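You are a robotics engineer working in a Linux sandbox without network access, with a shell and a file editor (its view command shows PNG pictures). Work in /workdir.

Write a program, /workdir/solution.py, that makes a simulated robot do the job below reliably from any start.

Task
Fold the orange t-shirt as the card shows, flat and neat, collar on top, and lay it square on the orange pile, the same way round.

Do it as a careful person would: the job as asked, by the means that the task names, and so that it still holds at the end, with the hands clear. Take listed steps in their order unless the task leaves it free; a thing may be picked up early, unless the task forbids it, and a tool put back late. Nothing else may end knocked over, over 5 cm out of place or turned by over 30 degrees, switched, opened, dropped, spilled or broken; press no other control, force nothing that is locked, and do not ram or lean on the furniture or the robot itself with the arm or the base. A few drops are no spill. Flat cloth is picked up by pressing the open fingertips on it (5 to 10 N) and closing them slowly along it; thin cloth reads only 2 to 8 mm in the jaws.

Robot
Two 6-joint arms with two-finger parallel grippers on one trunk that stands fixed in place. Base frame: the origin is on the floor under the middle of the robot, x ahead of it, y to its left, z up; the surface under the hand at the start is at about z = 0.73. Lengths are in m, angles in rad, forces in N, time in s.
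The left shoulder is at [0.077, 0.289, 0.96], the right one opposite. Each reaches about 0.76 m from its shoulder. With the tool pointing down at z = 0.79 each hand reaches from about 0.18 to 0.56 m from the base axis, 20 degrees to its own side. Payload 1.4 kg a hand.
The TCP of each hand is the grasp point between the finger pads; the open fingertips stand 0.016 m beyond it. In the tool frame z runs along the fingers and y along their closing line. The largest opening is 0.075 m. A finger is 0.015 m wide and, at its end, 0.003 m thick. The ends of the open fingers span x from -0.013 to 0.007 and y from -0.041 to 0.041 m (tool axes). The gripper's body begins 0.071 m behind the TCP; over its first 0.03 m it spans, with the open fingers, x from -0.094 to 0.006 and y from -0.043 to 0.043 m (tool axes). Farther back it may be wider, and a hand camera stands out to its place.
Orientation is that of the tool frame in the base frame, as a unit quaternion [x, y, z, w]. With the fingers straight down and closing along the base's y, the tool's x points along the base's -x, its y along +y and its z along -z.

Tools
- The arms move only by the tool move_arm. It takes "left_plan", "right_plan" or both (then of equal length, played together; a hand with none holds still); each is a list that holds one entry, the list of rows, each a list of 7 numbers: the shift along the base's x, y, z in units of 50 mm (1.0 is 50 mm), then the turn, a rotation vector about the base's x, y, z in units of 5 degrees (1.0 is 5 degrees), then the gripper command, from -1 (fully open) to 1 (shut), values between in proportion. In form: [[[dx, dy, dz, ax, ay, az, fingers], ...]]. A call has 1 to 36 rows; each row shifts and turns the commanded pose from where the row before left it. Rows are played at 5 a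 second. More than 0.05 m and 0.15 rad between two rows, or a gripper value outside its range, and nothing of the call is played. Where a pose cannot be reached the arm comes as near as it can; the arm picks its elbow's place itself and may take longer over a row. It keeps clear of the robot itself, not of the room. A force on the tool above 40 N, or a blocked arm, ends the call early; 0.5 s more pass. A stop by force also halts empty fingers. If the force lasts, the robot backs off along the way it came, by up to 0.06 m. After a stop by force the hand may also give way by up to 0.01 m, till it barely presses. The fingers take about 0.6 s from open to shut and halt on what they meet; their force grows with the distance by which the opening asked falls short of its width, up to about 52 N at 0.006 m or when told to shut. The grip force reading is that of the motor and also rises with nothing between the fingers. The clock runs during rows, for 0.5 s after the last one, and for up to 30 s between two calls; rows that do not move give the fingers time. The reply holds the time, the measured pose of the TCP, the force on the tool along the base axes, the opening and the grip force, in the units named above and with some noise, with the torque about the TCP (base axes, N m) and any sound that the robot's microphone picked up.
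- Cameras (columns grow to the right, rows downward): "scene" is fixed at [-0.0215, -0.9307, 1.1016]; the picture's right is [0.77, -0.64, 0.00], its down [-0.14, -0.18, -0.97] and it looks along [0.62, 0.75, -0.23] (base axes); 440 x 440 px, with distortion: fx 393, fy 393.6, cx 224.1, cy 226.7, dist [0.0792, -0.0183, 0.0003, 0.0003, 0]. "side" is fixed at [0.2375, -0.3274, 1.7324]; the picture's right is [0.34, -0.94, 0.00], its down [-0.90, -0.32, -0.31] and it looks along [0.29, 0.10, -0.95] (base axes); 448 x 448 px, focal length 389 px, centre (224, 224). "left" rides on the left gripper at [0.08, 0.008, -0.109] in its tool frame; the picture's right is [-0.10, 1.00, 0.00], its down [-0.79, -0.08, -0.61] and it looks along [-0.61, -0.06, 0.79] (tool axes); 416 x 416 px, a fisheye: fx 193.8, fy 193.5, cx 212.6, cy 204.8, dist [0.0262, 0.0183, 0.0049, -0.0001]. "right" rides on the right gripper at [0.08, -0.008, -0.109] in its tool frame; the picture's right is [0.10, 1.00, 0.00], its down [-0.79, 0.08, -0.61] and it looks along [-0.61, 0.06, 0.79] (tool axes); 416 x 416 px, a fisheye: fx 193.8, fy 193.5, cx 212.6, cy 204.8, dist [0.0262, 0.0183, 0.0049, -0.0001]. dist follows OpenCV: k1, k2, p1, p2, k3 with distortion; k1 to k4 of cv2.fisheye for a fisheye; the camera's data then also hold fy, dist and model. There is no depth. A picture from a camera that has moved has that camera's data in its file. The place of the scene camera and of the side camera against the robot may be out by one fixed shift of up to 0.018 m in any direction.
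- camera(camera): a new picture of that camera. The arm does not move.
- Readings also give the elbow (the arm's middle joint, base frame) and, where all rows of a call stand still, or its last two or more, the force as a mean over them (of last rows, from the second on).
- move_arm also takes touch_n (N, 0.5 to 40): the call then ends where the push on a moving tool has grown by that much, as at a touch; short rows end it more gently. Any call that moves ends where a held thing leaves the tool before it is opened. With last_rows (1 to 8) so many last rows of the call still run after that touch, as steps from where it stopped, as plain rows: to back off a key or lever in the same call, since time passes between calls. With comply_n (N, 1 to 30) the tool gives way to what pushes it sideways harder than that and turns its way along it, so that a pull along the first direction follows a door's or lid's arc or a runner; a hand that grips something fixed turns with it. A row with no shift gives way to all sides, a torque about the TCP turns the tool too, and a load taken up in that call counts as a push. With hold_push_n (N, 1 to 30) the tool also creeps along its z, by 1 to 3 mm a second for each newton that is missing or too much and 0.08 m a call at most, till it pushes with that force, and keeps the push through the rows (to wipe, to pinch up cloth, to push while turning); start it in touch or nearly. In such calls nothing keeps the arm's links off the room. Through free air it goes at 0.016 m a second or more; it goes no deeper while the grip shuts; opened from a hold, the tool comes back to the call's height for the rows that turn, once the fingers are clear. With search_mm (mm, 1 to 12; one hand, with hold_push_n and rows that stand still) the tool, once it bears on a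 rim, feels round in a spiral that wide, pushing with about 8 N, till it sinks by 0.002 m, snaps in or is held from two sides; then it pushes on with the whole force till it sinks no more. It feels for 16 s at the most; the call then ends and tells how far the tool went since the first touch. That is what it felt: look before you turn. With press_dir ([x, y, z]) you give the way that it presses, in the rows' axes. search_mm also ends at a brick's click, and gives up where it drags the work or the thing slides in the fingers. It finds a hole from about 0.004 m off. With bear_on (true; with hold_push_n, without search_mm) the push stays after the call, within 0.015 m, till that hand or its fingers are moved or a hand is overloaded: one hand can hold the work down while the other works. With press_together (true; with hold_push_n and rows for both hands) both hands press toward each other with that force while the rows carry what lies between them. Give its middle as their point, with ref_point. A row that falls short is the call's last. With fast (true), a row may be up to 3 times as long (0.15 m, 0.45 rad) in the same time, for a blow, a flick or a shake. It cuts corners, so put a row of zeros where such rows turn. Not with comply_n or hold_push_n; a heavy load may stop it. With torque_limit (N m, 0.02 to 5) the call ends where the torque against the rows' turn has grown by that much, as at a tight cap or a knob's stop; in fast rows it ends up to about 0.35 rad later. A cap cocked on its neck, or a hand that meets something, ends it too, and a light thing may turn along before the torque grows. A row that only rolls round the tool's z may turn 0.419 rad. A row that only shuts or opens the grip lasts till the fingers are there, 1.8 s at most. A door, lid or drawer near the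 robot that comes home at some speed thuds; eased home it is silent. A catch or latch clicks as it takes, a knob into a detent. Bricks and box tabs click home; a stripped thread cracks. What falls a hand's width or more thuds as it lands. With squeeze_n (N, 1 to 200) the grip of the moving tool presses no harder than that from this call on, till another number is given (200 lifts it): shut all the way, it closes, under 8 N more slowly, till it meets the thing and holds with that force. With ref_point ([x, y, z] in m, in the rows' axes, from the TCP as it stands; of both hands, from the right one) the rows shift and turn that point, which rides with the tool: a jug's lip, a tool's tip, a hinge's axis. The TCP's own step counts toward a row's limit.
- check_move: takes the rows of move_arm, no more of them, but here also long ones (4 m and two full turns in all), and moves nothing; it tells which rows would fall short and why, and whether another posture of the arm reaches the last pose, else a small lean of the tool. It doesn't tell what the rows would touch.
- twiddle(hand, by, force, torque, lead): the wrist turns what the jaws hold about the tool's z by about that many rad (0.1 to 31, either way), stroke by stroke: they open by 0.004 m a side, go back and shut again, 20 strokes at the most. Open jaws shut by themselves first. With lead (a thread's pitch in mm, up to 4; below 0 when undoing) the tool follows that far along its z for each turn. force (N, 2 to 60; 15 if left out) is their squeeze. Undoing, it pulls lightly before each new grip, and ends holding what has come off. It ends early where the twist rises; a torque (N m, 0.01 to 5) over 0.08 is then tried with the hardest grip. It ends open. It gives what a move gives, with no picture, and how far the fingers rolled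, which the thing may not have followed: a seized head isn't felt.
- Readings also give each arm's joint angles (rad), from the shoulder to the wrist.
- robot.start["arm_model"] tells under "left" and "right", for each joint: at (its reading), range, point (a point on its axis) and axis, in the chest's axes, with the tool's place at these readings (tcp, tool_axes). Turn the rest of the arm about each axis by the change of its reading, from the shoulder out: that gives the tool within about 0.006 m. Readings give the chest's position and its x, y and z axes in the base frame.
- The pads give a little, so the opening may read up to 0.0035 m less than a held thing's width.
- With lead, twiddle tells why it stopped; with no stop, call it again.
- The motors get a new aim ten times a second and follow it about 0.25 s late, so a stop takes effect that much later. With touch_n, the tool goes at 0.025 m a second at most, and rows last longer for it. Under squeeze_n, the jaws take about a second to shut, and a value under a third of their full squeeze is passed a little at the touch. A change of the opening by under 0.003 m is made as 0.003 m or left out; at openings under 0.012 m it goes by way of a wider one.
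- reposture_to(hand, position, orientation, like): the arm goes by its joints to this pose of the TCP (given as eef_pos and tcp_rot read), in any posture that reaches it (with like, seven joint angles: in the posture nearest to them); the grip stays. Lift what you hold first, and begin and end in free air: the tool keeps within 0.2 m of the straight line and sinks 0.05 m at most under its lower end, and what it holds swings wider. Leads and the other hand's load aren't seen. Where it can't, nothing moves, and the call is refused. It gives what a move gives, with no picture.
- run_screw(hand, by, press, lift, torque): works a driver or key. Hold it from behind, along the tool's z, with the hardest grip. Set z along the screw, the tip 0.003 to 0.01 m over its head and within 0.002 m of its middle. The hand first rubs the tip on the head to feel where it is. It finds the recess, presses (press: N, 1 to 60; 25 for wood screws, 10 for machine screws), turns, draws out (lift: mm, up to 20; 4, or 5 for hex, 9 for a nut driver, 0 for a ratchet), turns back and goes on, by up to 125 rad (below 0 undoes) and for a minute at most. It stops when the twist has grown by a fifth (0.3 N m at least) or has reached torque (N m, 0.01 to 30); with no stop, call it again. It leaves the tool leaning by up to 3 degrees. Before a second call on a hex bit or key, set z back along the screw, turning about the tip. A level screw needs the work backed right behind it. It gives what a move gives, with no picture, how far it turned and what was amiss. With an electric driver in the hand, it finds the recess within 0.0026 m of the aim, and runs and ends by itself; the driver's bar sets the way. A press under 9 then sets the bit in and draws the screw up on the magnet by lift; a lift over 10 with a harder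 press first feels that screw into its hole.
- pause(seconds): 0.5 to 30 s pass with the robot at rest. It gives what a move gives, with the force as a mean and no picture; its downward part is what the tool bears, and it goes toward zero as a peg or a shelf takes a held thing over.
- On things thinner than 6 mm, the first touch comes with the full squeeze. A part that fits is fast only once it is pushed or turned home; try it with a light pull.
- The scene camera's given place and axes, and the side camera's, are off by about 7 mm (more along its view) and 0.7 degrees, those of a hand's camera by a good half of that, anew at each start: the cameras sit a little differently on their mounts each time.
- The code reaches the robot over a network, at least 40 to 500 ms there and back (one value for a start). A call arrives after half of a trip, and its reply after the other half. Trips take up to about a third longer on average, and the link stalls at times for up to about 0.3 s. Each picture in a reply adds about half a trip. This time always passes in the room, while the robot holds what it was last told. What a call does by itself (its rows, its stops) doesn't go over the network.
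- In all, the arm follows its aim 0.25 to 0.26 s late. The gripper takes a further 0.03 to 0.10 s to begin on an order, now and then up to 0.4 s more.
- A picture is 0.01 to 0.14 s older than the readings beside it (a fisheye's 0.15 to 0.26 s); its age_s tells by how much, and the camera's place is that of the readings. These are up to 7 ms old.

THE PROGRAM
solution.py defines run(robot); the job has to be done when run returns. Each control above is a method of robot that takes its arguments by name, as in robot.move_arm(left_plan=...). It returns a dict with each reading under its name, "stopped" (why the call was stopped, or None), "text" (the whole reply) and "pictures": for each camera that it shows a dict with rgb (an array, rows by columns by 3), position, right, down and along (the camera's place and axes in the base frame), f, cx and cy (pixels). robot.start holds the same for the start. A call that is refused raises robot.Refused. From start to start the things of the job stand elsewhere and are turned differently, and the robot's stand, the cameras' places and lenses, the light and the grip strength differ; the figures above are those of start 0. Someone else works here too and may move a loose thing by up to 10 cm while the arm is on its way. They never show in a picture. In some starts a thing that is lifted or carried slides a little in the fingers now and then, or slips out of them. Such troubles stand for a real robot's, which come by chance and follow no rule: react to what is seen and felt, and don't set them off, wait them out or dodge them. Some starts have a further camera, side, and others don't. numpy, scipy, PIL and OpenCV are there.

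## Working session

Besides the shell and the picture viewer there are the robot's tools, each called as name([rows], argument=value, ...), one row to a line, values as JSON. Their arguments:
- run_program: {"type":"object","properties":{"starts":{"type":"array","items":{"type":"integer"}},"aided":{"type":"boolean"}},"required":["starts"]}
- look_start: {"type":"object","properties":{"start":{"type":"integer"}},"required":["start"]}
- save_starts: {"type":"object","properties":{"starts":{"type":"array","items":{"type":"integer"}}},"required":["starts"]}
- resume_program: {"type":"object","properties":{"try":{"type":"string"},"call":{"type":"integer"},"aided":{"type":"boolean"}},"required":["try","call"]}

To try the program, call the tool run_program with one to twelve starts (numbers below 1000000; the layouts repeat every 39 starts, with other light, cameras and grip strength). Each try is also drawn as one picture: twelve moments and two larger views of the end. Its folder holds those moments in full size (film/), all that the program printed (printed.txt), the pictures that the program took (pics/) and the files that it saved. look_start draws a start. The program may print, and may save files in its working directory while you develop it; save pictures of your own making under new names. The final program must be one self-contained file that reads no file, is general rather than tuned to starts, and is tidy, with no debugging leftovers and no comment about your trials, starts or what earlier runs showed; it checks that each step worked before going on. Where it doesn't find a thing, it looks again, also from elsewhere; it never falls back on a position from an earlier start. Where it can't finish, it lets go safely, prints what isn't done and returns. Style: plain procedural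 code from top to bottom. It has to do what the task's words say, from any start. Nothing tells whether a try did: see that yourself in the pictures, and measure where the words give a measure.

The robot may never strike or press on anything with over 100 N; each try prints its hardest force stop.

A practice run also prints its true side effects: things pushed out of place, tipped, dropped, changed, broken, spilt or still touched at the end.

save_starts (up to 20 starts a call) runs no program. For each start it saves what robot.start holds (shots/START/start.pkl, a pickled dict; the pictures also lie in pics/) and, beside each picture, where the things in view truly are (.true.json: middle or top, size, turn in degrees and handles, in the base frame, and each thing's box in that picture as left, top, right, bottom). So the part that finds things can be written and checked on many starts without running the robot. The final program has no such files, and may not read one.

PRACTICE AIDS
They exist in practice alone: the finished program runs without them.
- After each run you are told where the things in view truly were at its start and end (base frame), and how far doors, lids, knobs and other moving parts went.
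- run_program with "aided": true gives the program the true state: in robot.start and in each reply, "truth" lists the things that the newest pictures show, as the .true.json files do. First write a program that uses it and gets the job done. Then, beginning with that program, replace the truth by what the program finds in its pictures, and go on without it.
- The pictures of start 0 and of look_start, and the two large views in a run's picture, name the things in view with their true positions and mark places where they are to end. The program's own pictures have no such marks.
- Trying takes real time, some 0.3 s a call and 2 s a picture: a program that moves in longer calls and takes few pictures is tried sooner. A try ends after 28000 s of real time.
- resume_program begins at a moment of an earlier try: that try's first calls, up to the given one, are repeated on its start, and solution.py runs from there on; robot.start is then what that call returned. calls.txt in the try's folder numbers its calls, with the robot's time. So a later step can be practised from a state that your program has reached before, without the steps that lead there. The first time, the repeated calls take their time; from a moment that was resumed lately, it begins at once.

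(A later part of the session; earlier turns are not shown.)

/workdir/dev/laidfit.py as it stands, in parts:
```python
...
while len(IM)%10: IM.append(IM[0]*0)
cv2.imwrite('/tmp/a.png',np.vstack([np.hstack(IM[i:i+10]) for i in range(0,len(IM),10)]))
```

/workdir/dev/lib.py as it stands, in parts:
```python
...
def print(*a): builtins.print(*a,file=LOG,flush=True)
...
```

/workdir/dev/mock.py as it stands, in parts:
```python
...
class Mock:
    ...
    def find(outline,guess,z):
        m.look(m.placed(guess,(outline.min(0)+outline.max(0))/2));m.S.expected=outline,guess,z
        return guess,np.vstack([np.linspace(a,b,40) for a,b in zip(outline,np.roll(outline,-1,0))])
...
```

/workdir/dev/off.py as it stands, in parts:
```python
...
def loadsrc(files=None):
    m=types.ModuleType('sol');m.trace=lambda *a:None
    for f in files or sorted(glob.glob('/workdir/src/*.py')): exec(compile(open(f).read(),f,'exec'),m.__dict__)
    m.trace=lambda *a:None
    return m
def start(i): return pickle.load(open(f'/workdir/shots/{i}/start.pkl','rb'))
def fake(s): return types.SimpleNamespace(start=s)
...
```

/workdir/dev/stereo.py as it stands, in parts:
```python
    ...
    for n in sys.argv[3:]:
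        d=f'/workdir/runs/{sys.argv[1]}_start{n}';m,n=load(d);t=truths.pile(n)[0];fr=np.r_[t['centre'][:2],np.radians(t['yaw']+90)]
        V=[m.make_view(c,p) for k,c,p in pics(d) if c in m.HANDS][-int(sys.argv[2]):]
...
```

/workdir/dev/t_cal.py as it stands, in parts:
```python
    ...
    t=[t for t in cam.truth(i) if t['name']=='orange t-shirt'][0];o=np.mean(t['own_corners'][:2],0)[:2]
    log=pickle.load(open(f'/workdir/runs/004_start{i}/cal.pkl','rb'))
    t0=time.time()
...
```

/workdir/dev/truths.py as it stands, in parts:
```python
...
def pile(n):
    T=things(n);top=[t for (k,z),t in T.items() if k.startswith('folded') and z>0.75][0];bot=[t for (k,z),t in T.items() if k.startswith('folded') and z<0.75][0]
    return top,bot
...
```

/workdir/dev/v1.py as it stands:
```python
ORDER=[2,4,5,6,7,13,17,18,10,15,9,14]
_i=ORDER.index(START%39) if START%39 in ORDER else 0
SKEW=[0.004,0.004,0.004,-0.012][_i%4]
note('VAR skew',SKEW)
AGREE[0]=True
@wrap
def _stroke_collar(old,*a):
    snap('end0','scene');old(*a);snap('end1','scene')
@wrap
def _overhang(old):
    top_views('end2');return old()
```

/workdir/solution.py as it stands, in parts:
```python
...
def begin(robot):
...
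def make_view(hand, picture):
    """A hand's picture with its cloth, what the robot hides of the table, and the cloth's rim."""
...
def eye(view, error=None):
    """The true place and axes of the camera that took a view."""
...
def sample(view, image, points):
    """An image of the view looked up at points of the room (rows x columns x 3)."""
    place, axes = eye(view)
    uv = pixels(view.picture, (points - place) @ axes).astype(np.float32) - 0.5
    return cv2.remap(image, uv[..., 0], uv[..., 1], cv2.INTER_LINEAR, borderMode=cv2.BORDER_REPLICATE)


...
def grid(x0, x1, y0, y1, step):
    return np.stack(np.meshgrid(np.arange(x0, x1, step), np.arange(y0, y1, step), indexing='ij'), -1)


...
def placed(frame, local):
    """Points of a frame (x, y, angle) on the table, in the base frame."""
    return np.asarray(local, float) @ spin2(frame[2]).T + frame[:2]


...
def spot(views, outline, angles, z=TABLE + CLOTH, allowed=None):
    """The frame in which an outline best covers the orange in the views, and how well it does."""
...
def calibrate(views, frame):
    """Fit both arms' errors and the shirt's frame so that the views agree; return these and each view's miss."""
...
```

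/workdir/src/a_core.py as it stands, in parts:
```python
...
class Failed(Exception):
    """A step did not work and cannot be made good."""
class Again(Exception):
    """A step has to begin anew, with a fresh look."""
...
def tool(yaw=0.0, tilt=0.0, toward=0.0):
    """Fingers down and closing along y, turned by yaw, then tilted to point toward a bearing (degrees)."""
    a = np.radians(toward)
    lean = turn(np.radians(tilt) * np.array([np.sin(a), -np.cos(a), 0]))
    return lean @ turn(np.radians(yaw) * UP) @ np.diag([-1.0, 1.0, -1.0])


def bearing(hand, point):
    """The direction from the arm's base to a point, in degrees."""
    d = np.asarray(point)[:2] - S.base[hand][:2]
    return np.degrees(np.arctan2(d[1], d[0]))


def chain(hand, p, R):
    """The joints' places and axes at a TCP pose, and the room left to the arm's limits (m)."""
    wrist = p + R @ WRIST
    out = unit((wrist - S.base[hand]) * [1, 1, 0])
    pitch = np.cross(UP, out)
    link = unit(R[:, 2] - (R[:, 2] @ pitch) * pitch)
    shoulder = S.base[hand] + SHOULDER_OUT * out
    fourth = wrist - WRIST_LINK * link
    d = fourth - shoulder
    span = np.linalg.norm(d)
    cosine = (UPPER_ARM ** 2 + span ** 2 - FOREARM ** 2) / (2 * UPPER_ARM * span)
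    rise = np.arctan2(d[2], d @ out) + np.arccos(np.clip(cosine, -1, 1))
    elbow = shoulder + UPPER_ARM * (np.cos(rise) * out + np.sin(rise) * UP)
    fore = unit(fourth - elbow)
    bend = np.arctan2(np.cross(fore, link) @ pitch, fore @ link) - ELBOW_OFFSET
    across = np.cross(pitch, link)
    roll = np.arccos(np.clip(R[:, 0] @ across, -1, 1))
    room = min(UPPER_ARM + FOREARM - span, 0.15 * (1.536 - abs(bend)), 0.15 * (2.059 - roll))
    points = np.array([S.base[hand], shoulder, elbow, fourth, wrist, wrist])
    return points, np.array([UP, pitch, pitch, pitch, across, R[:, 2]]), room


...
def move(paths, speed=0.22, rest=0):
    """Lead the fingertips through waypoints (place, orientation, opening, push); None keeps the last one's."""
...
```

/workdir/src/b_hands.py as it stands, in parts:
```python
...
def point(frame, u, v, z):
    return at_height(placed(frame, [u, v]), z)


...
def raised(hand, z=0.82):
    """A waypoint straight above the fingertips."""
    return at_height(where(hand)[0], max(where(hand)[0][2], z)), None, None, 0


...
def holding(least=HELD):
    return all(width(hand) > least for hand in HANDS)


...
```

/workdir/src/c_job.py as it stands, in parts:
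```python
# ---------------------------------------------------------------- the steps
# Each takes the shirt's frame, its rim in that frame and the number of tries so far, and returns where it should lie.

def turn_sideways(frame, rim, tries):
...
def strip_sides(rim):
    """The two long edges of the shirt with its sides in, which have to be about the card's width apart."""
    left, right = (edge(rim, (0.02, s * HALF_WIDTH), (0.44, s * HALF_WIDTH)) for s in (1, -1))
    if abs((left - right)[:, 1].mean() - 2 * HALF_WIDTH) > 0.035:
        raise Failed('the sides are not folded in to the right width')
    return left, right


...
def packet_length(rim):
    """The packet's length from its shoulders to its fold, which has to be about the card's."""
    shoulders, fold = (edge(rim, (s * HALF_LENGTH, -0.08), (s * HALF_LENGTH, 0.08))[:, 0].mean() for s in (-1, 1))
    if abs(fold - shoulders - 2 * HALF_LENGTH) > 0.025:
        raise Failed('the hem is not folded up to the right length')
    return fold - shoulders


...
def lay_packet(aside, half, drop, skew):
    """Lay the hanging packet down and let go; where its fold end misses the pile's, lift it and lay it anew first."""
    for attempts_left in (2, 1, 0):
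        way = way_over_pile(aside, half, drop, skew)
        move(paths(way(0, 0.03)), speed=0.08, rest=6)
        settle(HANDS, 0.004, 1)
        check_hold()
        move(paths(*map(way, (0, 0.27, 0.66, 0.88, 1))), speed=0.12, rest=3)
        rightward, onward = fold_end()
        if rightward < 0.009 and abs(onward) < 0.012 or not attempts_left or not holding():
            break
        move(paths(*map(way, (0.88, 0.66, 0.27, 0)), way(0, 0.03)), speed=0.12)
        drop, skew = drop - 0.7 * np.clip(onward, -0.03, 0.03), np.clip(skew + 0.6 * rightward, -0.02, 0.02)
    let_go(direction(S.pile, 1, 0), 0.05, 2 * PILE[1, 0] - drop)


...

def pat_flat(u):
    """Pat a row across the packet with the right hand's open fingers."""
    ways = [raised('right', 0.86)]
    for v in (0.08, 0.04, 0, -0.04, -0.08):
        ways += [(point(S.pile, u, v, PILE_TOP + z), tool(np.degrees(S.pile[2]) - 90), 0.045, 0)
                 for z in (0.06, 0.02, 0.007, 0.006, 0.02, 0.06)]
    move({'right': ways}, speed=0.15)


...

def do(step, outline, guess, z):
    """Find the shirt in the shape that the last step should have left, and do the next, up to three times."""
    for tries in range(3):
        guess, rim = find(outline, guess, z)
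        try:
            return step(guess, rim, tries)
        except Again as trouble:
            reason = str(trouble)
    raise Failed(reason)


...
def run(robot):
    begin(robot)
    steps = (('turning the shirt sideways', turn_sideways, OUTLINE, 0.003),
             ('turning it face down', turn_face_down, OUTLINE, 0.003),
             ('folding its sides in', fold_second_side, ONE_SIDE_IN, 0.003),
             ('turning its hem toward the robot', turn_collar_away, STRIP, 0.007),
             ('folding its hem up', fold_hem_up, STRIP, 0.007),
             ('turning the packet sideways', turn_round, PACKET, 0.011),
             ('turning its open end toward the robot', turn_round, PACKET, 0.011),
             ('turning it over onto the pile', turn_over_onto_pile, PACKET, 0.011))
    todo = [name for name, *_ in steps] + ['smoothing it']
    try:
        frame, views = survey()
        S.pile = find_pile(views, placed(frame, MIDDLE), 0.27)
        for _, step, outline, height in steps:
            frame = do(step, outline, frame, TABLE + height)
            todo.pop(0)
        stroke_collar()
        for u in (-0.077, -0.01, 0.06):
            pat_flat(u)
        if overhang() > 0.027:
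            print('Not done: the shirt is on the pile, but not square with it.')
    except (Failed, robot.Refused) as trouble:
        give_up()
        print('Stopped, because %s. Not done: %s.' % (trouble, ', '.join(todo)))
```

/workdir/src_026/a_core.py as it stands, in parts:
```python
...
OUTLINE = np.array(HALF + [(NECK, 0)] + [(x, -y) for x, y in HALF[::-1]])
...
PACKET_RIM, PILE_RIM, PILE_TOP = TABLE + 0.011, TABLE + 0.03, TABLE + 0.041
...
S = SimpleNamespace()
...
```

```bash
cd /workdir && python3 - <<'EOF'
def sub(s,a,b):
    assert s.count(a)==1,(s.count(a),a)
    return s.replace(a,b)
p='src/c_job.py';s=open(p).read()
s=sub(s,"raise Failed('the sides are not folded in to the right width')","raise Again('the sides are not folded in to the right width')")
s=sub(s,"raise Failed('the hem is not folded up to the right length')","raise Again('the hem is not folded up to the right length')")
s=sub(s,"""        if rightward < 0.009 and abs(onward) < 0.012 or not attempts_left or not holding():""","""        if (rightward < 0.009 and abs(onward) < 0.012) or not attempts_left or not holding():""")
s=sub(s,'''def pat_flat(u):
    """Pat a row across the packet with the right hand's open fingers."""
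    ways = [raised('right', 0.86)]
    for v in (0.08, 0.04, 0, -0.04, -0.08):
        ways += [(point(S.pile, u, v, PILE_TOP + z), tool(np.degrees(S.pile[2]) - 90), 0.045, 0)
                 for z in (0.06, 0.02, 0.007, 0.006, 0.02, 0.06)]
    move({'right': ways}, speed=0.15)
''','''def pat_flat():
    """Pat three rows across the packet with the right hand's open fingers."""
    for u in (-0.077, -0.01, 0.06):
        ways = [raised('right', 0.86)]
        for v in (0.08, 0.04, 0, -0.04, -0.08):
            ways += [(point(S.pile, u, v, PILE_TOP + z), tool(np.degrees(S.pile[2]) - 90), 0.045, 0)
                     for z in (0.06, 0.02, 0.007, 0.006, 0.02, 0.06)]
        move({'right': ways}, speed=0.15)
''')
s=sub(s,'''        for u in (-0.077, -0.01, 0.06):
            pat_flat(u)
''','''        pat_flat()
''')
s=sub(s,'''def do(step, outline, guess, z):''','''# ---------------------------------------------------------------- the job

def do(step, outline, guess, z):''')
s=sub(s,'''# Each takes the shirt's frame, its rim in that frame and the number of tries so far, and returns where it should lie.
''','''# A step takes the shirt's frame, its rim in that frame and the number of tries so far, and returns where it should lie.
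''')
s=sub(s,'''    steps = (('turning the shirt sideways', turn_sideways, OUTLINE, 0.003),''','''    # Each step with the outline that the shirt has before it, and the height of that outline above the table.
    steps = (('turning the shirt sideways', turn_sideways, OUTLINE, 0.003),''')
open(p,'w').write(s)
EOF
awk 'length>120{print FILENAME": "FNR": "length}' src/*.py
sed -i 's/^SKEW=.*//; s/^note(.VAR.*//' dev/v1.py; dev/build.sh v1.py && python3 dev/mock.py 0 3 10 11 16 19 2>&1 | cut -c1-160
cat > dev/v2.py <<'EOF'
N=[0]
@wrap
def _check_hold(old):
    N[0]+=1
    if N[0]=={0:1,3:2,10:4,11:3}[START]: raise Failed('test')
EOF
dev/build.sh v2.py && python3 dev/mock.py 0 3 10 11 2>&1 | cut -c1-200
python3 - <<'EOF'
import ast,re,glob
src=''.join(open(f).read() for f in sorted(glob.glob('/workdir/src/*.py')));t=ast.parse(src)
names=[n.name for n in t.body if isinstance(n,(ast.FunctionDef,ast.ClassDef))]+[x.id for n in t.body if isinstance(n,ast.Assign) for y in n.targets for x in ast.walk(y) if isinstance(x,ast.Name)]
used=[n.id for n in ast.walk(t) if isinstance(n,ast.Name) and isinstance(n.ctx,ast.Load)]
print('unused',[n for n in names if n not in used])
for f in ast.walk(t):
    if isinstance(f,ast.FunctionDef):
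        u={n.id for n in ast.walk(f) if isinstance(n,ast.Name) and isinstance(n.ctx,ast.Load)};st={n.id for n in ast.walk(f) if isinstance(n,ast.Name) and isinstance(n.ctx,ast.Store)}|{a.arg for a in f.args.args}
        if st-u-{'_'}: print(f.name,'unused',st-u-{'_'})
        sh=st&set(names)
        if sh: print(f.name,'shadows',sh)
EOF
```

```text
start 0 [ 0.224 -0.05   0.   ] [ 0.345  -0.417   0.0349]
  call 47 turn_round left to [0.6559 0.0672 0.74  ] room 0.031 camz 0.746 camx 0.646
  call 48 turn_round left to [0.3426 0.0012 0.74  ] room 0.020 camz 0.754 camx 0.280
  call 96 turn_over_onto_pile GAP 0.020 rail upper t=232
  call 98 turn_over_onto_pile GAP 0.017 rail upper t=238
  call 100 turn_over_onto_pile GAP 0.017 rail upper t=244
  time 303 calls 111
start 3 [0.224 0.1   0.   ] [ 0.372  -0.257  -0.0873]
  call 32 turn_collar_away right to [0.661  0.0208 0.736 ] room 0.017 camz 0.744 camx 0.431
  time 304 calls 111
start 10 [ 0.224 -0.1    0.   ] [ 0.381  -0.475   0.1396]
  call 32 turn_collar_away right to [ 0.661  -0.0592  0.736 ] room 0.018 camz 0.765 camx 0.445
  call 47 turn_round left to [0.6559 0.0672 0.74  ] room 0.031 camz 0.746 camx 0.646
  call 48 turn_round left to [0.3426 0.0012 0.74  ] room 0.021 camz 0.754 camx 0.280
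  call 97 turn_over_onto_pile left to [ 0.4196 -0.3507  0.794 ] room 0.014 camz 0.762 camx 0.246
  call 98 turn_over_onto_pile GAP 0.020 rail upper t=240
  call 101 turn_over_onto_pile GAP 0.019 rail upper t=248 left to [ 0.424  -0.3501  0.794 ] room 0.012 camz 0.762 camx 0.257
  call 102 turn_over_onto_pile left to [ 0.5051 -0.3225  0.8527] room 0.005 camz 0.750 camx 0.365
  time 306 calls 111
start 11 [0.224 0.1   0.   ] [ 0.449  -0.318   0.2094]
  call 32 turn_collar_away right to [0.661  0.0208 0.736 ] room 0.017 camz 0.744 camx 0.431
  time 304 calls 111
start 16 [ 0.224 -0.05   0.   ] [ 0.37   -0.428  -0.0175]
  call 47 turn_round left to [0.6559 0.0672 0.74  ] room 0.031 camz 0.746 camx 0.646
  call 48 turn_round left to [0.3426 0.0012 0.74  ] room 0.021 camz 0.754 camx 0.280
  call 102 turn_over_onto_pile left to [ 0.5147 -0.3139  0.854 ] room 0.006 camz 0.749 camx 0.369
  time 304 calls 111
start 19 [0.174 0.    0.   ] [ 0.347  -0.402  -0.0175]
  call 32 turn_collar_away right to [ 0.661  -0.0489  0.736 ] room 0.018 camz 0.765 camx 0.440
  time 303 calls 111
start 0 [ 0.224 -0.05   0.   ] [ 0.345  -0.417   0.0349]
Stopped, because test. Not done: turning it face down, folding its sides in, turning its hem toward the robot, folding its hem up, turning the packet sideways, turning its open end toward the robot, t
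  time 46 calls 17
start 3 [0.224 0.1   0.   ] [ 0.372  -0.257  -0.0873]
Stopped, because test. Not done: folding its sides in, turning its hem toward the robot, folding its hem up, turning the packet sideways, turning its open end toward the robot, turning it over onto th
  time 68 calls 27
start 10 [ 0.224 -0.1    0.   ] [ 0.381  -0.475   0.1396]
  call 32 turn_collar_away right to [ 0.661  -0.0592  0.736 ] room 0.018 camz 0.765 camx 0.445
  call 47 turn_round left to [0.6559 0.0672 0.74  ] room 0.031 camz 0.746 camx 0.646
  call 48 turn_round left to [0.3426 0.0012 0.74  ] room 0.021 camz 0.754 camx 0.280
Stopped, because test. Not done: turning it over onto the pile, smoothing it.
  time 241 calls 98
start 11 [0.224 0.1   0.   ] [ 0.449  -0.318   0.2094]
  call 32 turn_collar_away right to [0.661  0.0208 0.736 ] room 0.017 camz 0.744 camx 0.431
Stopped, because test. Not done: folding its hem up, turning the packet sideways, turning its open end toward the robot, turning it over onto the pile, smoothing it.
  time 111 calls 43
unused ['bearing', 'run']
turn shadows {'rotvec'}
bearing shadows {'point'}
chain shadows {'room'}
move shadows {'paths'}
rays shadows {'pixels'}
refine shadows {'near'}
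edge shadows {'near'}
turn_sideways unused {'rim', 'tries'}
turn_collar_away unused {'tries'}
turn_round unused {'tries'}
```

```bash
cd /workdir && grep -l "bearing" dev/gap.py dev/mock.py dev/harness.py dev/off.py; python3 - <<'EOF'
import re
p='src/a_core.py';s=open(p).read()
def infn(name,old,new):
    global s
    a=s.index('def %s('%name);b=s.find('\n\n\n',a);body=s[a:b]
    out=[]
    for l in body.split('\n'):
        out.append(l if l.strip().startswith('"""') else re.sub(r'(?<![\w.])%s\b'%old,new,l))
    s=s[:a]+'\n'.join(out)+s[b:]
a=s.index('def bearing(');b=s.index('def chain(');s=s[:a]+s[b:]
infn('turn','rotvec','vector');infn('chain','room','spare');infn('move','paths','ways');infn('rays','pixels','uv');infn('refine','near','close');infn('edge','near','close')
open(p,'w').write(s)
EOF
diff src_026/a_core.py src/a_core.py | grep '^>' | tail -42; awk 'length>120{print FILENAME": "FNR": "length}' src/*.py; dev/build.sh v1.py && python3 dev/mock.py 3 2>&1 | cut -c1-160; cat dev/off.py
```

```text
> are from where they read. Between the folds the shirt is slid round on the table, to where both hands reach it.
> A frame is (x, y, angle) on the table; u runs along its angle and v to the left of it.
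> """
> # The arm: link lengths; wrist, fingertips and body in the tool frame; the front and top of the plate that the arms
> # stand on; the jaws' largest opening; and the joints' stiffness (N m per rad) and the lag that friction gives them.
> # The card's size, the shirt's outlines on the way to it, and the pile's outline, with the heights of their rims.
> HALF_WIDTH, HALF_LENGTH, FOLD_TO_NECK = 0.1015, 0.12, 0.235
> PACKET, PILE = SQUARE * [HALF_LENGTH, HALF_WIDTH + 0.002], SQUARE * [0.1145, 0.102]
> # The turn-over: how far from the packet's middle line the hands hold it, the cloth that their jaws gather, and how
> # much more of it the right ones do; where along the pile the hands begin, and their height at the end.
> GRIP, PLEAT, SKEW = 0.072, 0.064, 0.004
> LAY_START, LAY_HEIGHT = -0.155, PILE_TOP + 0.023
> # What is known so far: the robot, its last readings, the arms' errors and aims, and the pile's frame.
> def turn(vector):
>     return Rot.from_rotvec(vector).as_matrix()
>     spare = min(UPPER_ARM + FOREARM - span, 0.15 * (1.536 - abs(bend)), 0.15 * (2.059 - roll))
>     return points, np.array([UP, pitch, pitch, pitch, across, R[:, 2]]), spare
> def move(ways, speed=0.22, rest=0):
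>     for hand in ways:
>     for waypoints in zip(*ways.values()):
>         for hand, given in zip(ways, waypoints):
>         spin = {hand: swing(hand, S.goal[hand][0], at[hand][1], S.goal[hand][1]) for hand in ways}
>                                     abs(S.goal[hand][3] - at[hand][3]) / 4.1, 1) for hand in ways)))
>         for hand in ways:
>     for hand in ways:
> def rays(picture, uv):
>     d = (np.asarray(uv, float) - [picture['cx'], picture['cy']]) / [picture['f'], picture['fy']]
>     vivid, bright, reddish = ((r - b) / (r + 8) - 0.25) / 0.5, (r - 35) / 30, (r / (g + 1) - 1.0) / 0.3
>     return np.clip(np.minimum.reduce([vivid, bright, reddish]), 0, 1)
>     R = Rot.from_matrix(camera_axes(picture) @ S.mount[hand][1].T).as_matrix()
>         close = points[np.abs(outline_distance(outline, local_to(frame, points))) < gate]
>         if len(close) > 20:
>             frame = least_squares(lambda f: outline_distance(outline, local_to(f, close)), frame,
>     close = (t > 0) & (t < 1) & (np.abs(d) < gate)
>     if close.sum() < 8:
>     t, d = t[close], d[close]
>             miss = outline_distance(OUTLINE, local_to(frame + 0.02 * x[:3], points))
>             out.append(np.array([miss, np.minimum(0.3 * fill, 1.5)]))
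>     for gate, scale, stride in ((0.09, 0.025, 6), (0.08, 0.015, 5), (0.04, 0.008, 4), (0.02, 0.004, 3),
>                                 (0.012, 0.002, 2)):
>     remains = [np.abs(miss * weight)[np.abs(miss) < 0.04] for miss, weight in misses(x, everything)]
>     return frame + 0.02 * x[:3], errors(x), np.array([np.median(m) if len(m) > 20 else np.inf for m in remains])
start 3 [0.224 0.1   0.   ] [ 0.372  -0.257  -0.0873]
  call 32 turn_collar_away right to [0.661  0.0208 0.736 ] room 0.017 camz 0.744 camx 0.431
  time 304 calls 111
"""offline access to the solution's functions"""
import sys,os,glob,pickle,json,types,numpy as np,cv2
np.set_printoptions(precision=4,suppress=True,linewidth=220)
sys.path.insert(0,'/workdir/dev')
def loadsrc(files=None):
    m=types.ModuleType('sol');m.trace=lambda *a:None
    for f in files or sorted(glob.glob('/workdir/src/*.py')): exec(compile(open(f).read(),f,'exec'),m.__dict__)
    m.trace=lambda *a:None
    return m
def start(i): return pickle.load(open(f'/workdir/shots/{i}/start.pkl','rb'))
def fake(s): return types.SimpleNamespace(start=s)
def pics(run):
    import cam
    out=[]
    for f in sorted(glob.glob(run+'/pics/*.png')):
        n,c=os.path.basename(f)[:-4].split('_');p=cam.load(f);p['position']=np.array(p['position']);out.append((int(n),c,p))
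    return out
```

```bash
cd /workdir && ls runs/026_start236 | head -30 | tr '\n' ' '; ls runs/026_start236/pics | head -24 | tr '\n' ' '; ls runs/026_start236/pics | tail -8| tr '\n' ' '; ls runs/026_start236/film | tr '\n' ' '; cat dev/cam.py | head -20; cat dev/truths.py; head -5 runs/026_start236/calls.txt | cut -c1-200; head -c 600 runs/026_start236/pics/000_left.json
```

```text
calls.txt film film.png hover_fold_hem_up.pkl hover_fold_second_side.pkl hover_turn_collar_away.pkl hover_turn_face_down.pkl hover_turn_over_onto_pile.pkl hover_turn_round.pkl hover_turn_sideways.pkl log.txt pics printed.txt rec.pkl set_end2.pkl set_flat.pkl set_flipped.pkl set_half.pkl set_mid0.pkl set_packet.pkl set_round.pkl set_sides.pkl set_strip.pkl set_turned.pkl solution.py state.pkl v01_flat.jpg v02_flat_scene.jpg v03_turned.jpg v04_turned_scene.jpg 000_left.json 000_left.png 000_right.json 000_right.png 000_scene.json 000_scene.png 000_side.json 000_side.png 002_left.json 002_left.png 003_right.json 003_right.png 006_left.json 006_left.png 007_right.json 007_right.png 009_left.json 009_left.png 010_right.json 010_right.png 013_left.json 013_left.png 014_right.json 014_right.png 205_right.json 205_right.png 206_scene.json 206_scene.png 208_right.json 208_right.png 210_right.json 210_right.png 00_0s.png 01_25s.png 02_51s.png 03_70s.png 04_99s.png 05_126s.png 06_153s.png 07_189s.png 08_221s.png 09_275s.png 10_315s.png 11_378s.png import numpy as np,cv2,json,pickle,glob
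def project(c,P):
    P=np.asarray(P,float)
    A=np.array([c['right'],c['down'],c['along']]);d=(P-np.array(c['position']))@A.T
    x,y,z=d[...,0],d[...,1],d[...,2]
    fx=c['f'];fy=c.get('fy',fx)
    if c.get('model')=='fisheye':
        r=np.hypot(x,y)+1e-12;t=np.arctan2(r,z);k=c['dist'];t2=t*t
        s=t*(1+t2*(k[0]+t2*(k[1]+t2*(k[2]+t2*k[3]))))/r;u,v=x*s,y*s
    else:
        z=np.maximum(z,1e-3);u,v=x/z,y/z
        if 'dist' in c:
            k1,k2,p1,p2,k3=c['dist'];r2=np.minimum(u*u+v*v,1.5);s=1+r2*(k1+r2*(k2+r2*k3))
            u,v=u*s+2*p1*u*v+p2*(r2+2*u*u),v*s+p1*(r2+2*v*v)+2*p2*u*v
    return np.stack([fx*u+c['cx'],fy*v+c['cy']],-1)
def top(c,z=0.732,x=(0.0,1.0),y=(-0.8,0.7),res=0.002,grid=True):
    xs=np.arange(x[1],x[0],-res);ys=np.arange(y[1],y[0],-res)
    X,Y=np.meshgrid(xs,ys,indexing='ij')
    uv=project(c,np.stack([X,Y,np.full_like(X,z)],-1)).astype(np.float32)
    im=cv2.remap(c['rgb'],uv[...,0]-0.5,uv[...,1]-0.5,cv2.INTER_CUBIC)
import json,glob,numpy as np
def things(n):
    best={}
    for g in sorted(glob.glob(f'/workdir/shots/{n%39}/pics/*.true.json')):
        for t in json.load(open(g))['things']:
            best.setdefault((t['name'],round(t['centre'][2],2)),t)
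    return best
def pile(n):
    T=things(n);top=[t for (k,z),t in T.items() if k.startswith('folded') and z>0.75][0];bot=[t for (k,z),t in T.items() if k.startswith('folded') and z<0.75][0]
    return top,bot
def shirt(n):
    t=[t for (k,z),t in things(n).items() if k=='orange t-shirt'][0];return t['corners'][0][0],t['centre'][1]
if __name__=='__main__':
    for n in range(20):
        a,b=pile(n);print(n,shirt(n),a['centre'],a['yaw'],a['size'],'| lower',np.round(np.subtract(b['centre'],a['centre']),3)[:2],b['yaw']-a['yaw'])
1 2.2 s move_arm
2 2.6 s camera
3 3.2 s camera
4 6.3 s move_arm
5 6.8 s camera
{"position": [0.2658, 0.1971, 1.0499], "right": [0.1071, 0.9943, 0.0009], "down": [0.7823, -0.0848, 0.6172], "along": [0.6137, -0.0654, -0.7868], "f": 193.8, "cx": 212.6, "cy": 204.8, "fy": 193.5, "dist": [0.0262, 0.0183, 0.0049, -0.0001], "model": "fisheye", "age_s": 0.185}
```

```bash
cd /workdir && cat > dev/replay.py <<'EOF'
"""replay.py RUN n:x,y,turn ... : calibrate from a clean run's own pictures, draw its last two pictures in the true pile frame"""
import sys;sys.path.insert(0,'/workdir/dev')
from off import *
from multiprocessing import Pool
def load(f):
    p={k:(np.array(v) if isinstance(v,list) else v) for k,v in json.load(open(f[:-3]+'json')).items()};p['rgb']=cv2.imread(f)[:,:,::-1].copy();return p
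def setup(d):
    m=loadsrc();m.begin(fake(start(0)));F=[f for f in sorted(glob.glob(d+'/pics/*.png')) if not f.split('/')[-1].startswith('000') and f.endswith(('left.png','right.png'))]
    view=lambda f:m.make_view(f[:-4].split('_')[-1],load(f))
    if os.path.exists(d+'/cal.pkl'): m.S.error,mis=pickle.load(open(d+'/cal.pkl','rb'))
    else:
        V=[view(f) for f in F[:16]];fr,c=m.spot(V[:2],m.OUTLINE,np.radians(np.arange(-180,180,6)));fr,m.S.error,mis=m.calibrate(V,fr);pickle.dump((m.S.error,mis),open(d+'/cal.pkl','wb'))
    return m,F,view,mis
def one(a):
    n,p=a.split(':');x,y,t=map(float,p.split(','));fr=np.array([x,y,np.radians(t+90)])
    m,F,view,mis=setup(f'/workdir/runs/{sys.argv[1]}_start{n}');V=[view(f) for f in F[-2:]]
    res=0.0009;g=m.grid(-0.16,0.16,-0.14,0.14,res)[::-1,::-1];P=np.dstack([m.placed(fr,g),np.full(g.shape[:2],0.785)])
    W=[(1.0001-m.sample(v,v.hidden.astype(np.float32),P))*((P-m.eye(v)[0])[...,2]/((P-m.eye(v)[0])**2).sum(-1))**12 for v in V]
    im=sum(w[...,None]*m.sample(v,v.picture['rgb'],P) for w,v in zip(W,V))/sum(W)[...,None];im=im[:,:,::-1]
    im=np.clip(im*(200/np.percentile(im[130:220,90:220,2],40)),0,255).astype(np.uint8).copy()
    px=lambda u,w:(int((g[0,0,1]-w)/res),int((g[0,0,0]-u)/res))
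    cv2.rectangle(im,px(.122,.1075),px(-.122,-.1075),(255,0,0),1);cv2.rectangle(im,px(.14,.1255),px(-.14,-.1255),(0,160,0),1);cv2.putText(im,n,(5,15),0,0.55,(255,0,0),2)
    print(n,'pics',len(F),'calibration miss max %.4f'%mis.max());return im
if __name__=='__main__':
    ims=Pool(2).map(one,sys.argv[2:])
    while len(ims)%6 and len(ims)>6: ims.append(ims[0]*0)
    cv2.imwrite('/tmp/a.png',np.vstack([np.hstack(ims[i:i+6]) for i in range(0,len(ims),6)]))
EOF
python3 dev/replay.py 026 236:0.328,-0.325,-83 238:0.335,-0.378,-104 248:0.334,-0.387,-74 244:0.381,-0.475,-82; cat src/*.py > solution.py; python3 -c "import ast;ast.parse(open('/workdir/solution.py').read())"; wc solution.py; cp solution.py final_v1.py
```

```text
 1084  7295 52670 solution.py
```

View /tmp/a.png

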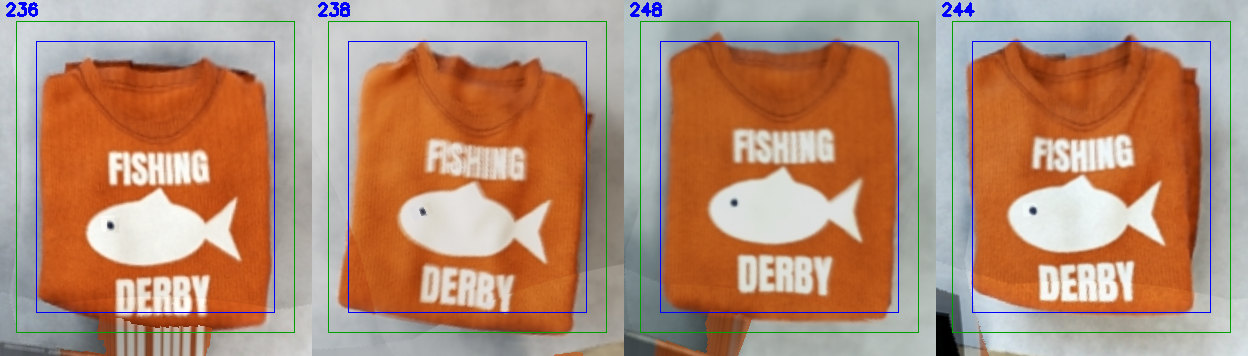

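run_program(starts=[20,21,22,23,24,25,26,27,28,29,30,31], aided=false)

```text
start 20: the program ran to its end; ended at 314 s after 151 calls; force stops 0; side effects: none; picture: runs/027_start20/film.png
truly, at the start (base frame, m): orange t-shirt middle [0.434, 0.0, 0.732], its own corners (two of the hem, then the upper outer ends) [[0.174, 0.182, 0.732], [0.174, -0.182, 0.733], [0.561, -0.274, 0.733], [0.561, 0.274, 0.733]], the middle of its top edge [0.658, 0.0, 0.732], 100% lying open; folded orange t-shirt middle [0.325, -0.406, 0.761], turned -92.0 degrees; folded orange t-shirt middle [0.323, -0.404, 0.74], turned -95.0 degrees
truly, at the end (base frame, m): orange t-shirt middle [0.304, -0.409, 0.781], its own corners (two of the hem, then the upper outer ends) [[0.423, -0.375, 0.782], [0.402, -0.447, 0.782], [0.328, -0.351, 0.785], [0.324, -0.451, 0.78]], the middle of its top edge [0.424, -0.407, 0.778], 28% lying open; folded orange t-shirt middle [0.328, -0.406, 0.761], turned -92.0 degrees; folded orange t-shirt middle [0.325, -0.404, 0.74], turned -94.0 degrees; small brown beer bottle middle [0.38, 0.553, 0.8], turned -10.0 degrees; small green beer bottle middle [0.467, 0.553, 0.8], turned 60.0 degrees; folding card middle [0.723, -0.432, 0.863], turned -92.0 degrees

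start 21: the program ran to its end; ended at 284 s after 151 calls; force stops 0; side effects: none; picture: runs/027_start21/film.png
truly, at the start (base frame, m): orange t-shirt middle [0.484, -0.1, 0.732], its own corners (two of the hem, then the upper outer ends) [[0.224, 0.082, 0.732], [0.224, -0.282, 0.733], [0.611, -0.375, 0.733], [0.611, 0.174, 0.733]], the middle of its top edge [0.708, -0.1, 0.732], 100% lying open; folded orange t-shirt middle [0.358, -0.487, 0.761], turned -88.0 degrees; folded orange t-shirt middle [0.356, -0.483, 0.74], turned -90.0 degrees
truly, at the end (base frame, m): orange t-shirt middle [0.341, -0.48, 0.781], its own corners (two of the hem, then the upper outer ends) [[0.445, -0.419, 0.781], [0.456, -0.478, 0.785], [0.357, -0.416, 0.786], [0.375, -0.535, 0.78]], the middle of its top edge [0.446, -0.473, 0.785], 26% lying open; folded orange t-shirt middle [0.358, -0.487, 0.761], turned -88.0 degrees; folded orange t-shirt middle [0.356, -0.483, 0.74], turned -90.0 degrees; small brown beer bottle middle [0.43, 0.453, 0.8], turned -10.0 degrees; small green beer bottle middle [0.517, 0.453, 0.8], turned 60.0 degrees; small brown beer bottle middle [0.43, 0.539, 0.8], turned -50.0 degrees; small green beer bottle middle [0.517, 0.539, 0.8], turned 20.0 degrees; folding card middle [0.769, -0.51, 0.863], turned -90.0 degrees

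start 22: the program ran to its end; ended at 279 s after 149 calls; force stops 0; side effects: none; picture: runs/027_start22/film.png
truly, at the start (base frame, m): orange t-shirt middle [0.484, 0.1, 0.732], its own corners (two of the hem, then the upper outer ends) [[0.224, 0.282, 0.732], [0.224, -0.082, 0.733], [0.611, -0.175, 0.733], [0.611, 0.374, 0.733]], the middle of its top edge [0.708, 0.1, 0.732], 100% lying open; folded orange t-shirt middle [0.384, -0.299, 0.761], turned -81.0 degrees; folded orange t-shirt middle [0.384, -0.289, 0.74], turned -83.0 degrees; small brown beer bottle middle [0.43, 0.653, 0.8], turned -10.0 degrees
truly, at the end (base frame, m): orange t-shirt middle [0.368, -0.299, 0.781], its own corners (two of the hem, then the upper outer ends) [[0.481, -0.244, 0.782], [0.486, -0.303, 0.786], [0.379, -0.24, 0.786], [0.401, -0.334, 0.781]], the middle of its top edge [0.482, -0.286, 0.783], 28% lying open; folded orange t-shirt middle [0.384, -0.299, 0.761], turned -81.0 degrees; folded orange t-shirt middle [0.384, -0.289, 0.74], turned -83.0 degrees; folding card middle [0.75, -0.329, 0.863], turned -89.0 degrees

start 23: the program ran to its end; ended at 336 s after 147 calls; force stops 0; side effects: none; picture: runs/027_start23/film.png
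truly, at the start (base frame, m): orange t-shirt middle [0.484, -0.1, 0.732], its own corners (two of the hem, then the upper outer ends) [[0.224, 0.082, 0.732], [0.224, -0.282, 0.733], [0.611, -0.375, 0.733], [0.611, 0.174, 0.733]], the middle of its top edge [0.708, -0.1, 0.732], 100% lying open; folded orange t-shirt middle [0.367, -0.486, 0.761], turned -98.0 degrees; folded orange t-shirt middle [0.364, -0.489, 0.74], turned -100.0 degrees; small brown beer bottle middle [0.43, 0.453, 0.8], turned -10.0 degrees
truly, at the end (base frame, m): orange t-shirt middle [0.345, -0.474, 0.782], its own corners (two of the hem, then the upper outer ends) [[0.455, -0.424, 0.782], [0.444, -0.503, 0.78], [0.364, -0.428, 0.793], [0.391, -0.514, 0.781]], the middle of its top edge [0.46, -0.466, 0.78], 26% lying open; folded orange t-shirt middle [0.367, -0.486, 0.761], turned -98.0 degrees; folded orange t-shirt middle [0.364, -0.489, 0.74], turned -100.0 degrees; small brown beer bottle middle [0.43, 0.453, 0.8], turned -10.0 degrees; small green beer bottle middle [0.517, 0.453, 0.8], turned 60.0 degrees; small brown beer bottle middle [0.43, 0.539, 0.8], turned -50.0 degrees; caddy floor middle [0.31, 0.535, 0.759], turned -90.0 degrees; small green beer bottle middle [0.517, 0.539, 0.8], turned 20.0 degrees; folding card middle [0.768, -0.531, 0.863], turned -93.0 degrees
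Not done: the shirt is on the pile, but not square with it.

start 24: the program ran to its end; ended at 292 s after 153 calls; force stops 0; side effects: none; picture: runs/027_start24/film.png
truly, at the start (base frame, m): orange t-shirt middle [0.534, 0.05, 0.732], its own corners (two of the hem, then the upper outer ends) [[0.274, 0.232, 0.732], [0.274, -0.132, 0.733], [0.661, -0.225, 0.733], [0.661, 0.324, 0.733]], the middle of its top edge [0.758, 0.05, 0.732], 100% lying open; folded orange t-shirt middle [0.403, -0.334, 0.761], turned -87.0 degrees; folded orange t-shirt middle [0.402, -0.329, 0.74], turned -89.0 degrees
truly, at the end (base frame, m): orange t-shirt middle [0.394, -0.333, 0.782], its own corners (two of the hem, then the upper outer ends) [[0.507, -0.295, 0.786], [0.498, -0.37, 0.778], [0.425, -0.278, 0.787], [0.43, -0.383, 0.783]], the middle of its top edge [0.512, -0.328, 0.776], 26% lying open; folded orange t-shirt middle [0.403, -0.334, 0.761], turned -87.0 degrees; folded orange t-shirt middle [0.402, -0.329, 0.74], turned -89.0 degrees

start 25: the program ran to its end; ended at 345 s after 176 calls; force stops 0; side effects: none; picture: runs/027_start25/film.png
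truly, at the start (base frame, m): orange t-shirt middle [0.434, 0.05, 0.732], its own corners (two of the hem, then the upper outer ends) [[0.174, 0.232, 0.732], [0.174, -0.132, 0.733], [0.561, -0.225, 0.733], [0.561, 0.324, 0.733]], the middle of its top edge [0.658, 0.05, 0.732], 100% lying open; folded orange t-shirt middle [0.316, -0.326, 0.761], turned -88.0 degrees; folded orange t-shirt middle [0.313, -0.321, 0.74], turned -91.0 degrees; folding card middle [0.734, -0.349, 0.863], turned -88.0 degrees; small brown beer bottle middle [0.38, 0.603, 0.8], turned -10.0 degrees
truly, at the end (base frame, m): orange t-shirt middle [0.303, -0.329, 0.781], its own corners (two of the hem, then the upper outer ends) [[0.408, -0.262, 0.781], [0.408, -0.339, 0.779], [0.319, -0.272, 0.786], [0.325, -0.376, 0.781]], the middle of its top edge [0.43, -0.314, 0.773], 28% lying open; folded orange t-shirt middle [0.316, -0.326, 0.761], turned -88.0 degrees; folded orange t-shirt middle [0.313, -0.321, 0.74], turned -91.0 degrees; small brown beer bottle middle [0.38, 0.603, 0.8], turned -10.0 degrees

start 26: the program ran to its end; ended at 390 s after 170 calls; force stops 0; side effects: none; picture: runs/027_start26/film.png
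truly, at the start (base frame, m): orange t-shirt middle [0.484, 0.05, 0.732], its own corners (two of the hem, then the upper outer ends) [[0.224, 0.232, 0.732], [0.224, -0.132, 0.733], [0.611, -0.225, 0.733], [0.611, 0.324, 0.733]], the middle of its top edge [0.708, 0.05, 0.732], 100% lying open; folded orange t-shirt middle [0.36, -0.355, 0.761], turned -95.0 degrees; folded orange t-shirt middle [0.358, -0.356, 0.74], turned -98.0 degrees
truly, at the end (base frame, m): orange t-shirt middle [0.353, -0.354, 0.782], its own corners (two of the hem, then the upper outer ends) [[0.475, -0.335, 0.782], [0.47, -0.401, 0.782], [0.382, -0.3, 0.785], [0.38, -0.408, 0.782]], the middle of its top edge [0.468, -0.371, 0.78], 26% lying open; folded orange t-shirt middle [0.36, -0.355, 0.761], turned -95.0 degrees; folded orange t-shirt middle [0.358, -0.356, 0.74], turned -98.0 degrees; small brown beer bottle middle [0.43, 0.603, 0.8], turned -10.0 degrees

start 27: the program ran to its end; ended at 300 s after 163 calls; force stops 0; side effects: none; picture: runs/027_start27/film.png
truly, at the start (base frame, m): orange t-shirt middle [0.434, 0.05, 0.732], its own corners (two of the hem, then the upper outer ends) [[0.174, 0.232, 0.732], [0.174, -0.132, 0.733], [0.561, -0.225, 0.733], [0.561, 0.324, 0.733]], the middle of its top edge [0.658, 0.05, 0.732], 100% lying open; folded orange t-shirt middle [0.332, -0.329, 0.761], turned -92.0 degrees; folded orange t-shirt middle [0.33, -0.327, 0.74], turned -95.0 degrees
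truly, at the end (base frame, m): orange t-shirt middle [0.326, -0.331, 0.782], its own corners (two of the hem, then the upper outer ends) [[0.447, -0.3, 0.782], [0.426, -0.358, 0.777], [0.356, -0.268, 0.785], [0.354, -0.383, 0.786]], the middle of its top edge [0.442, -0.332, 0.779], 26% lying open; folded orange t-shirt middle [0.332, -0.329, 0.761], turned -92.0 degrees; folded orange t-shirt middle [0.33, -0.327, 0.74], turned -95.0 degrees; folding card middle [0.725, -0.367, 0.863], turned -93.0 degrees; small brown beer bottle middle [0.38, 0.603, 0.8], turned -10.0 degrees

start 28: the program ran to its end; ended at 365 s after 152 calls; force stops 0; side effects: none; picture: runs/027_start28/film.png
truly, at the start (base frame, m): orange t-shirt middle [0.484, -0.05, 0.732], its own corners (two of the hem, then the upper outer ends) [[0.224, 0.132, 0.732], [0.224, -0.232, 0.733], [0.611, -0.325, 0.733], [0.611, 0.224, 0.733]], the middle of its top edge [0.708, -0.05, 0.732], 100% lying open; folded orange t-shirt middle [0.393, -0.453, 0.761], turned -89.0 degrees; folded orange t-shirt middle [0.39, -0.45, 0.74], turned -92.0 degrees
truly, at the end (base frame, m): orange t-shirt middle [0.389, -0.444, 0.782], its own corners (two of the hem, then the upper outer ends) [[0.503, -0.4, 0.783], [0.496, -0.472, 0.782], [0.422, -0.389, 0.785], [0.421, -0.486, 0.78]], the middle of its top edge [0.506, -0.44, 0.774], 27% lying open; folded orange t-shirt middle [0.393, -0.453, 0.761], turned -89.0 degrees; folded orange t-shirt middle [0.39, -0.45, 0.74], turned -92.0 degrees; small brown beer bottle middle [0.43, 0.503, 0.8], turned -10.0 degrees; small green beer bottle middle [0.517, 0.503, 0.8], turned 60.0 degrees; folding card middle [0.767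, -0.476, 0.863], turned -89.0 degrees; small brown beer bottle middle [0.43, 0.589, 0.8], turned -50.0 degrees

start 29: the program ran to its end; ended at 297 s after 157 calls; force stops 0; side effects: none; picture: runs/027_start29/film.png
truly, at the start (base frame, m): orange t-shirt middle [0.434, 0.0, 0.732], its own corners (two of the hem, then the upper outer ends) [[0.174, 0.182, 0.732], [0.174, -0.182, 0.733], [0.561, -0.275, 0.733], [0.561, 0.274, 0.733]], the middle of its top edge [0.658, 0.0, 0.732], 100% lying open; folded orange t-shirt middle [0.312, -0.366, 0.761], turned -98.0 degrees; folded orange t-shirt middle [0.31, -0.369, 0.74], turned -100.0 degrees; small brown beer bottle middle [0.38, 0.553, 0.8], turned -10.0 degrees; small green beer bottle middle [0.467, 0.553, 0.8], turned 60.0 degrees
truly, at the end (base frame, m): orange t-shirt middle [0.323, -0.364, 0.782], its own corners (two of the hem, then the upper outer ends) [[0.44, -0.356, 0.79], [0.409, -0.407, 0.783], [0.362, -0.311, 0.786], [0.33, -0.414, 0.781]], the middle of its top edge [0.445, -0.378, 0.787], 27% lying open; folded orange t-shirt middle [0.32, -0.366, 0.761], turned -101.0 degrees; folded orange t-shirt middle [0.318, -0.367, 0.74], turned -104.0 degrees; small brown beer bottle middle [0.38, 0.553, 0.8], turned -10.0 degrees
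Not done: the shirt is on the pile, but not square with it.

start 30: the program ran to its end; ended at 339 s after 159 calls; force stops 0; side effects: none; picture: runs/027_start30/film.png
truly, at the start (base frame, m): orange t-shirt middle [0.434, -0.05, 0.732], its own corners (two of the hem, then the upper outer ends) [[0.174, 0.132, 0.732], [0.174, -0.232, 0.733], [0.561, -0.325, 0.733], [0.561, 0.224, 0.733]], the middle of its top edge [0.658, -0.05, 0.732], 100% lying open; folded orange t-shirt middle [0.302, -0.434, 0.761], turned -91.0 degrees; folded orange t-shirt middle [0.299, -0.433, 0.74], turned -94.0 degrees; small brown beer bottle middle [0.38, 0.503, 0.8], turned -10.0 degrees
truly, at the end (base frame, m): orange t-shirt middle [0.306, -0.432, 0.783], its own corners (two of the hem, then the upper outer ends) [[0.402, -0.405, 0.783], [0.399, -0.474, 0.777], [0.349, -0.379, 0.791], [0.33, -0.49, 0.781]], the middle of its top edge [0.428, -0.441, 0.762], 27% lying open; folded orange t-shirt middle [0.302, -0.434, 0.761], turned -91.0 degrees; folded orange t-shirt middle [0.299, -0.433, 0.74], turned -94.0 degrees; small brown beer bottle middle [0.38, 0.503, 0.8], turned -10.0 degrees; small green beer bottle middle [0.467, 0.503, 0.8], turned 60.0 degrees; small brown beer bottle middle [0.38, 0.589, 0.8], turned -50.0 degrees; small green beer bottle middle [0.467, 0.589, 0.8], turned 20.0 degrees

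start 31: the program ran to its end; ended at 291 s after 157 calls; force stops 0; side effects: none; picture: runs/027_start31/film.png
truly, at the start (base frame, m): orange t-shirt middle [0.434, 0.0, 0.732], its own corners (two of the hem, then the upper outer ends) [[0.174, 0.182, 0.732], [0.174, -0.182, 0.733], [0.561, -0.275, 0.733], [0.561, 0.274, 0.733]], the middle of its top edge [0.658, 0.0, 0.732], 100% lying open; folded orange t-shirt middle [0.33, -0.404, 0.761], turned -103.0 degrees; folded orange t-shirt middle [0.329, -0.404, 0.74], turned -106.0 degrees
truly, at the end (base frame, m): orange t-shirt middle [0.326, -0.407, 0.782], its own corners (two of the hem, then the upper outer ends) [[0.435, -0.393, 0.781], [0.412, -0.466, 0.781], [0.379, -0.362, 0.786], [0.352, -0.469, 0.781]], the middle of its top edge [0.445, -0.431, 0.777], 27% lying open; folded orange t-shirt middle [0.332, -0.405, 0.761], turned -103.0 degrees; folded orange t-shirt middle [0.33, -0.405, 0.74], turned -105.0 degrees; small brown beer bottle middle [0.38, 0.553, 0.8], turned -10.0 degrees; small green beer bottle middle [0.467, 0.553, 0.8], turned 60.0 degrees; folding card middle [0.734, -0.43, 0.863], turned -90.0 degrees
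```

```bash
cd /workdir && cat > runs/027.txt <<'EOF'
20:0.328,-0.406,-92 21:0.358,-0.487,-88 22:0.384,-0.299,-81 23:0.367,-0.486,-98 24:0.403,-0.334,-87 25:0.316,-0.326,-88 26:0.36,-0.355,-95 27:0.332,-0.329,-92 28:0.393,-0.453,-89 29:0.32,-0.366,-101 30:0.302,-0.434,-91 31:0.332,-0.405,-103
EOF
python3 dev/replay.py 027 $(cat runs/027.txt)
```

```text
22 pics 57 calibration miss max 0.0009
23 pics 57 calibration miss max 0.0011
26 pics 65 calibration miss max 0.0012
27 pics 61 calibration miss max 0.0008
30 pics 61 calibration miss max 0.0007
31 pics 61 calibration miss max 0.0008
20 pics 57 calibration miss max 0.0009
21 pics 57 calibration miss max 0.0009
24 pics 57 calibration miss max 0.0013
25 pics 66 calibration miss max 0.0013
28 pics 57 calibration miss max 0.0010
29 pics 61 calibration miss max 0.0014
```

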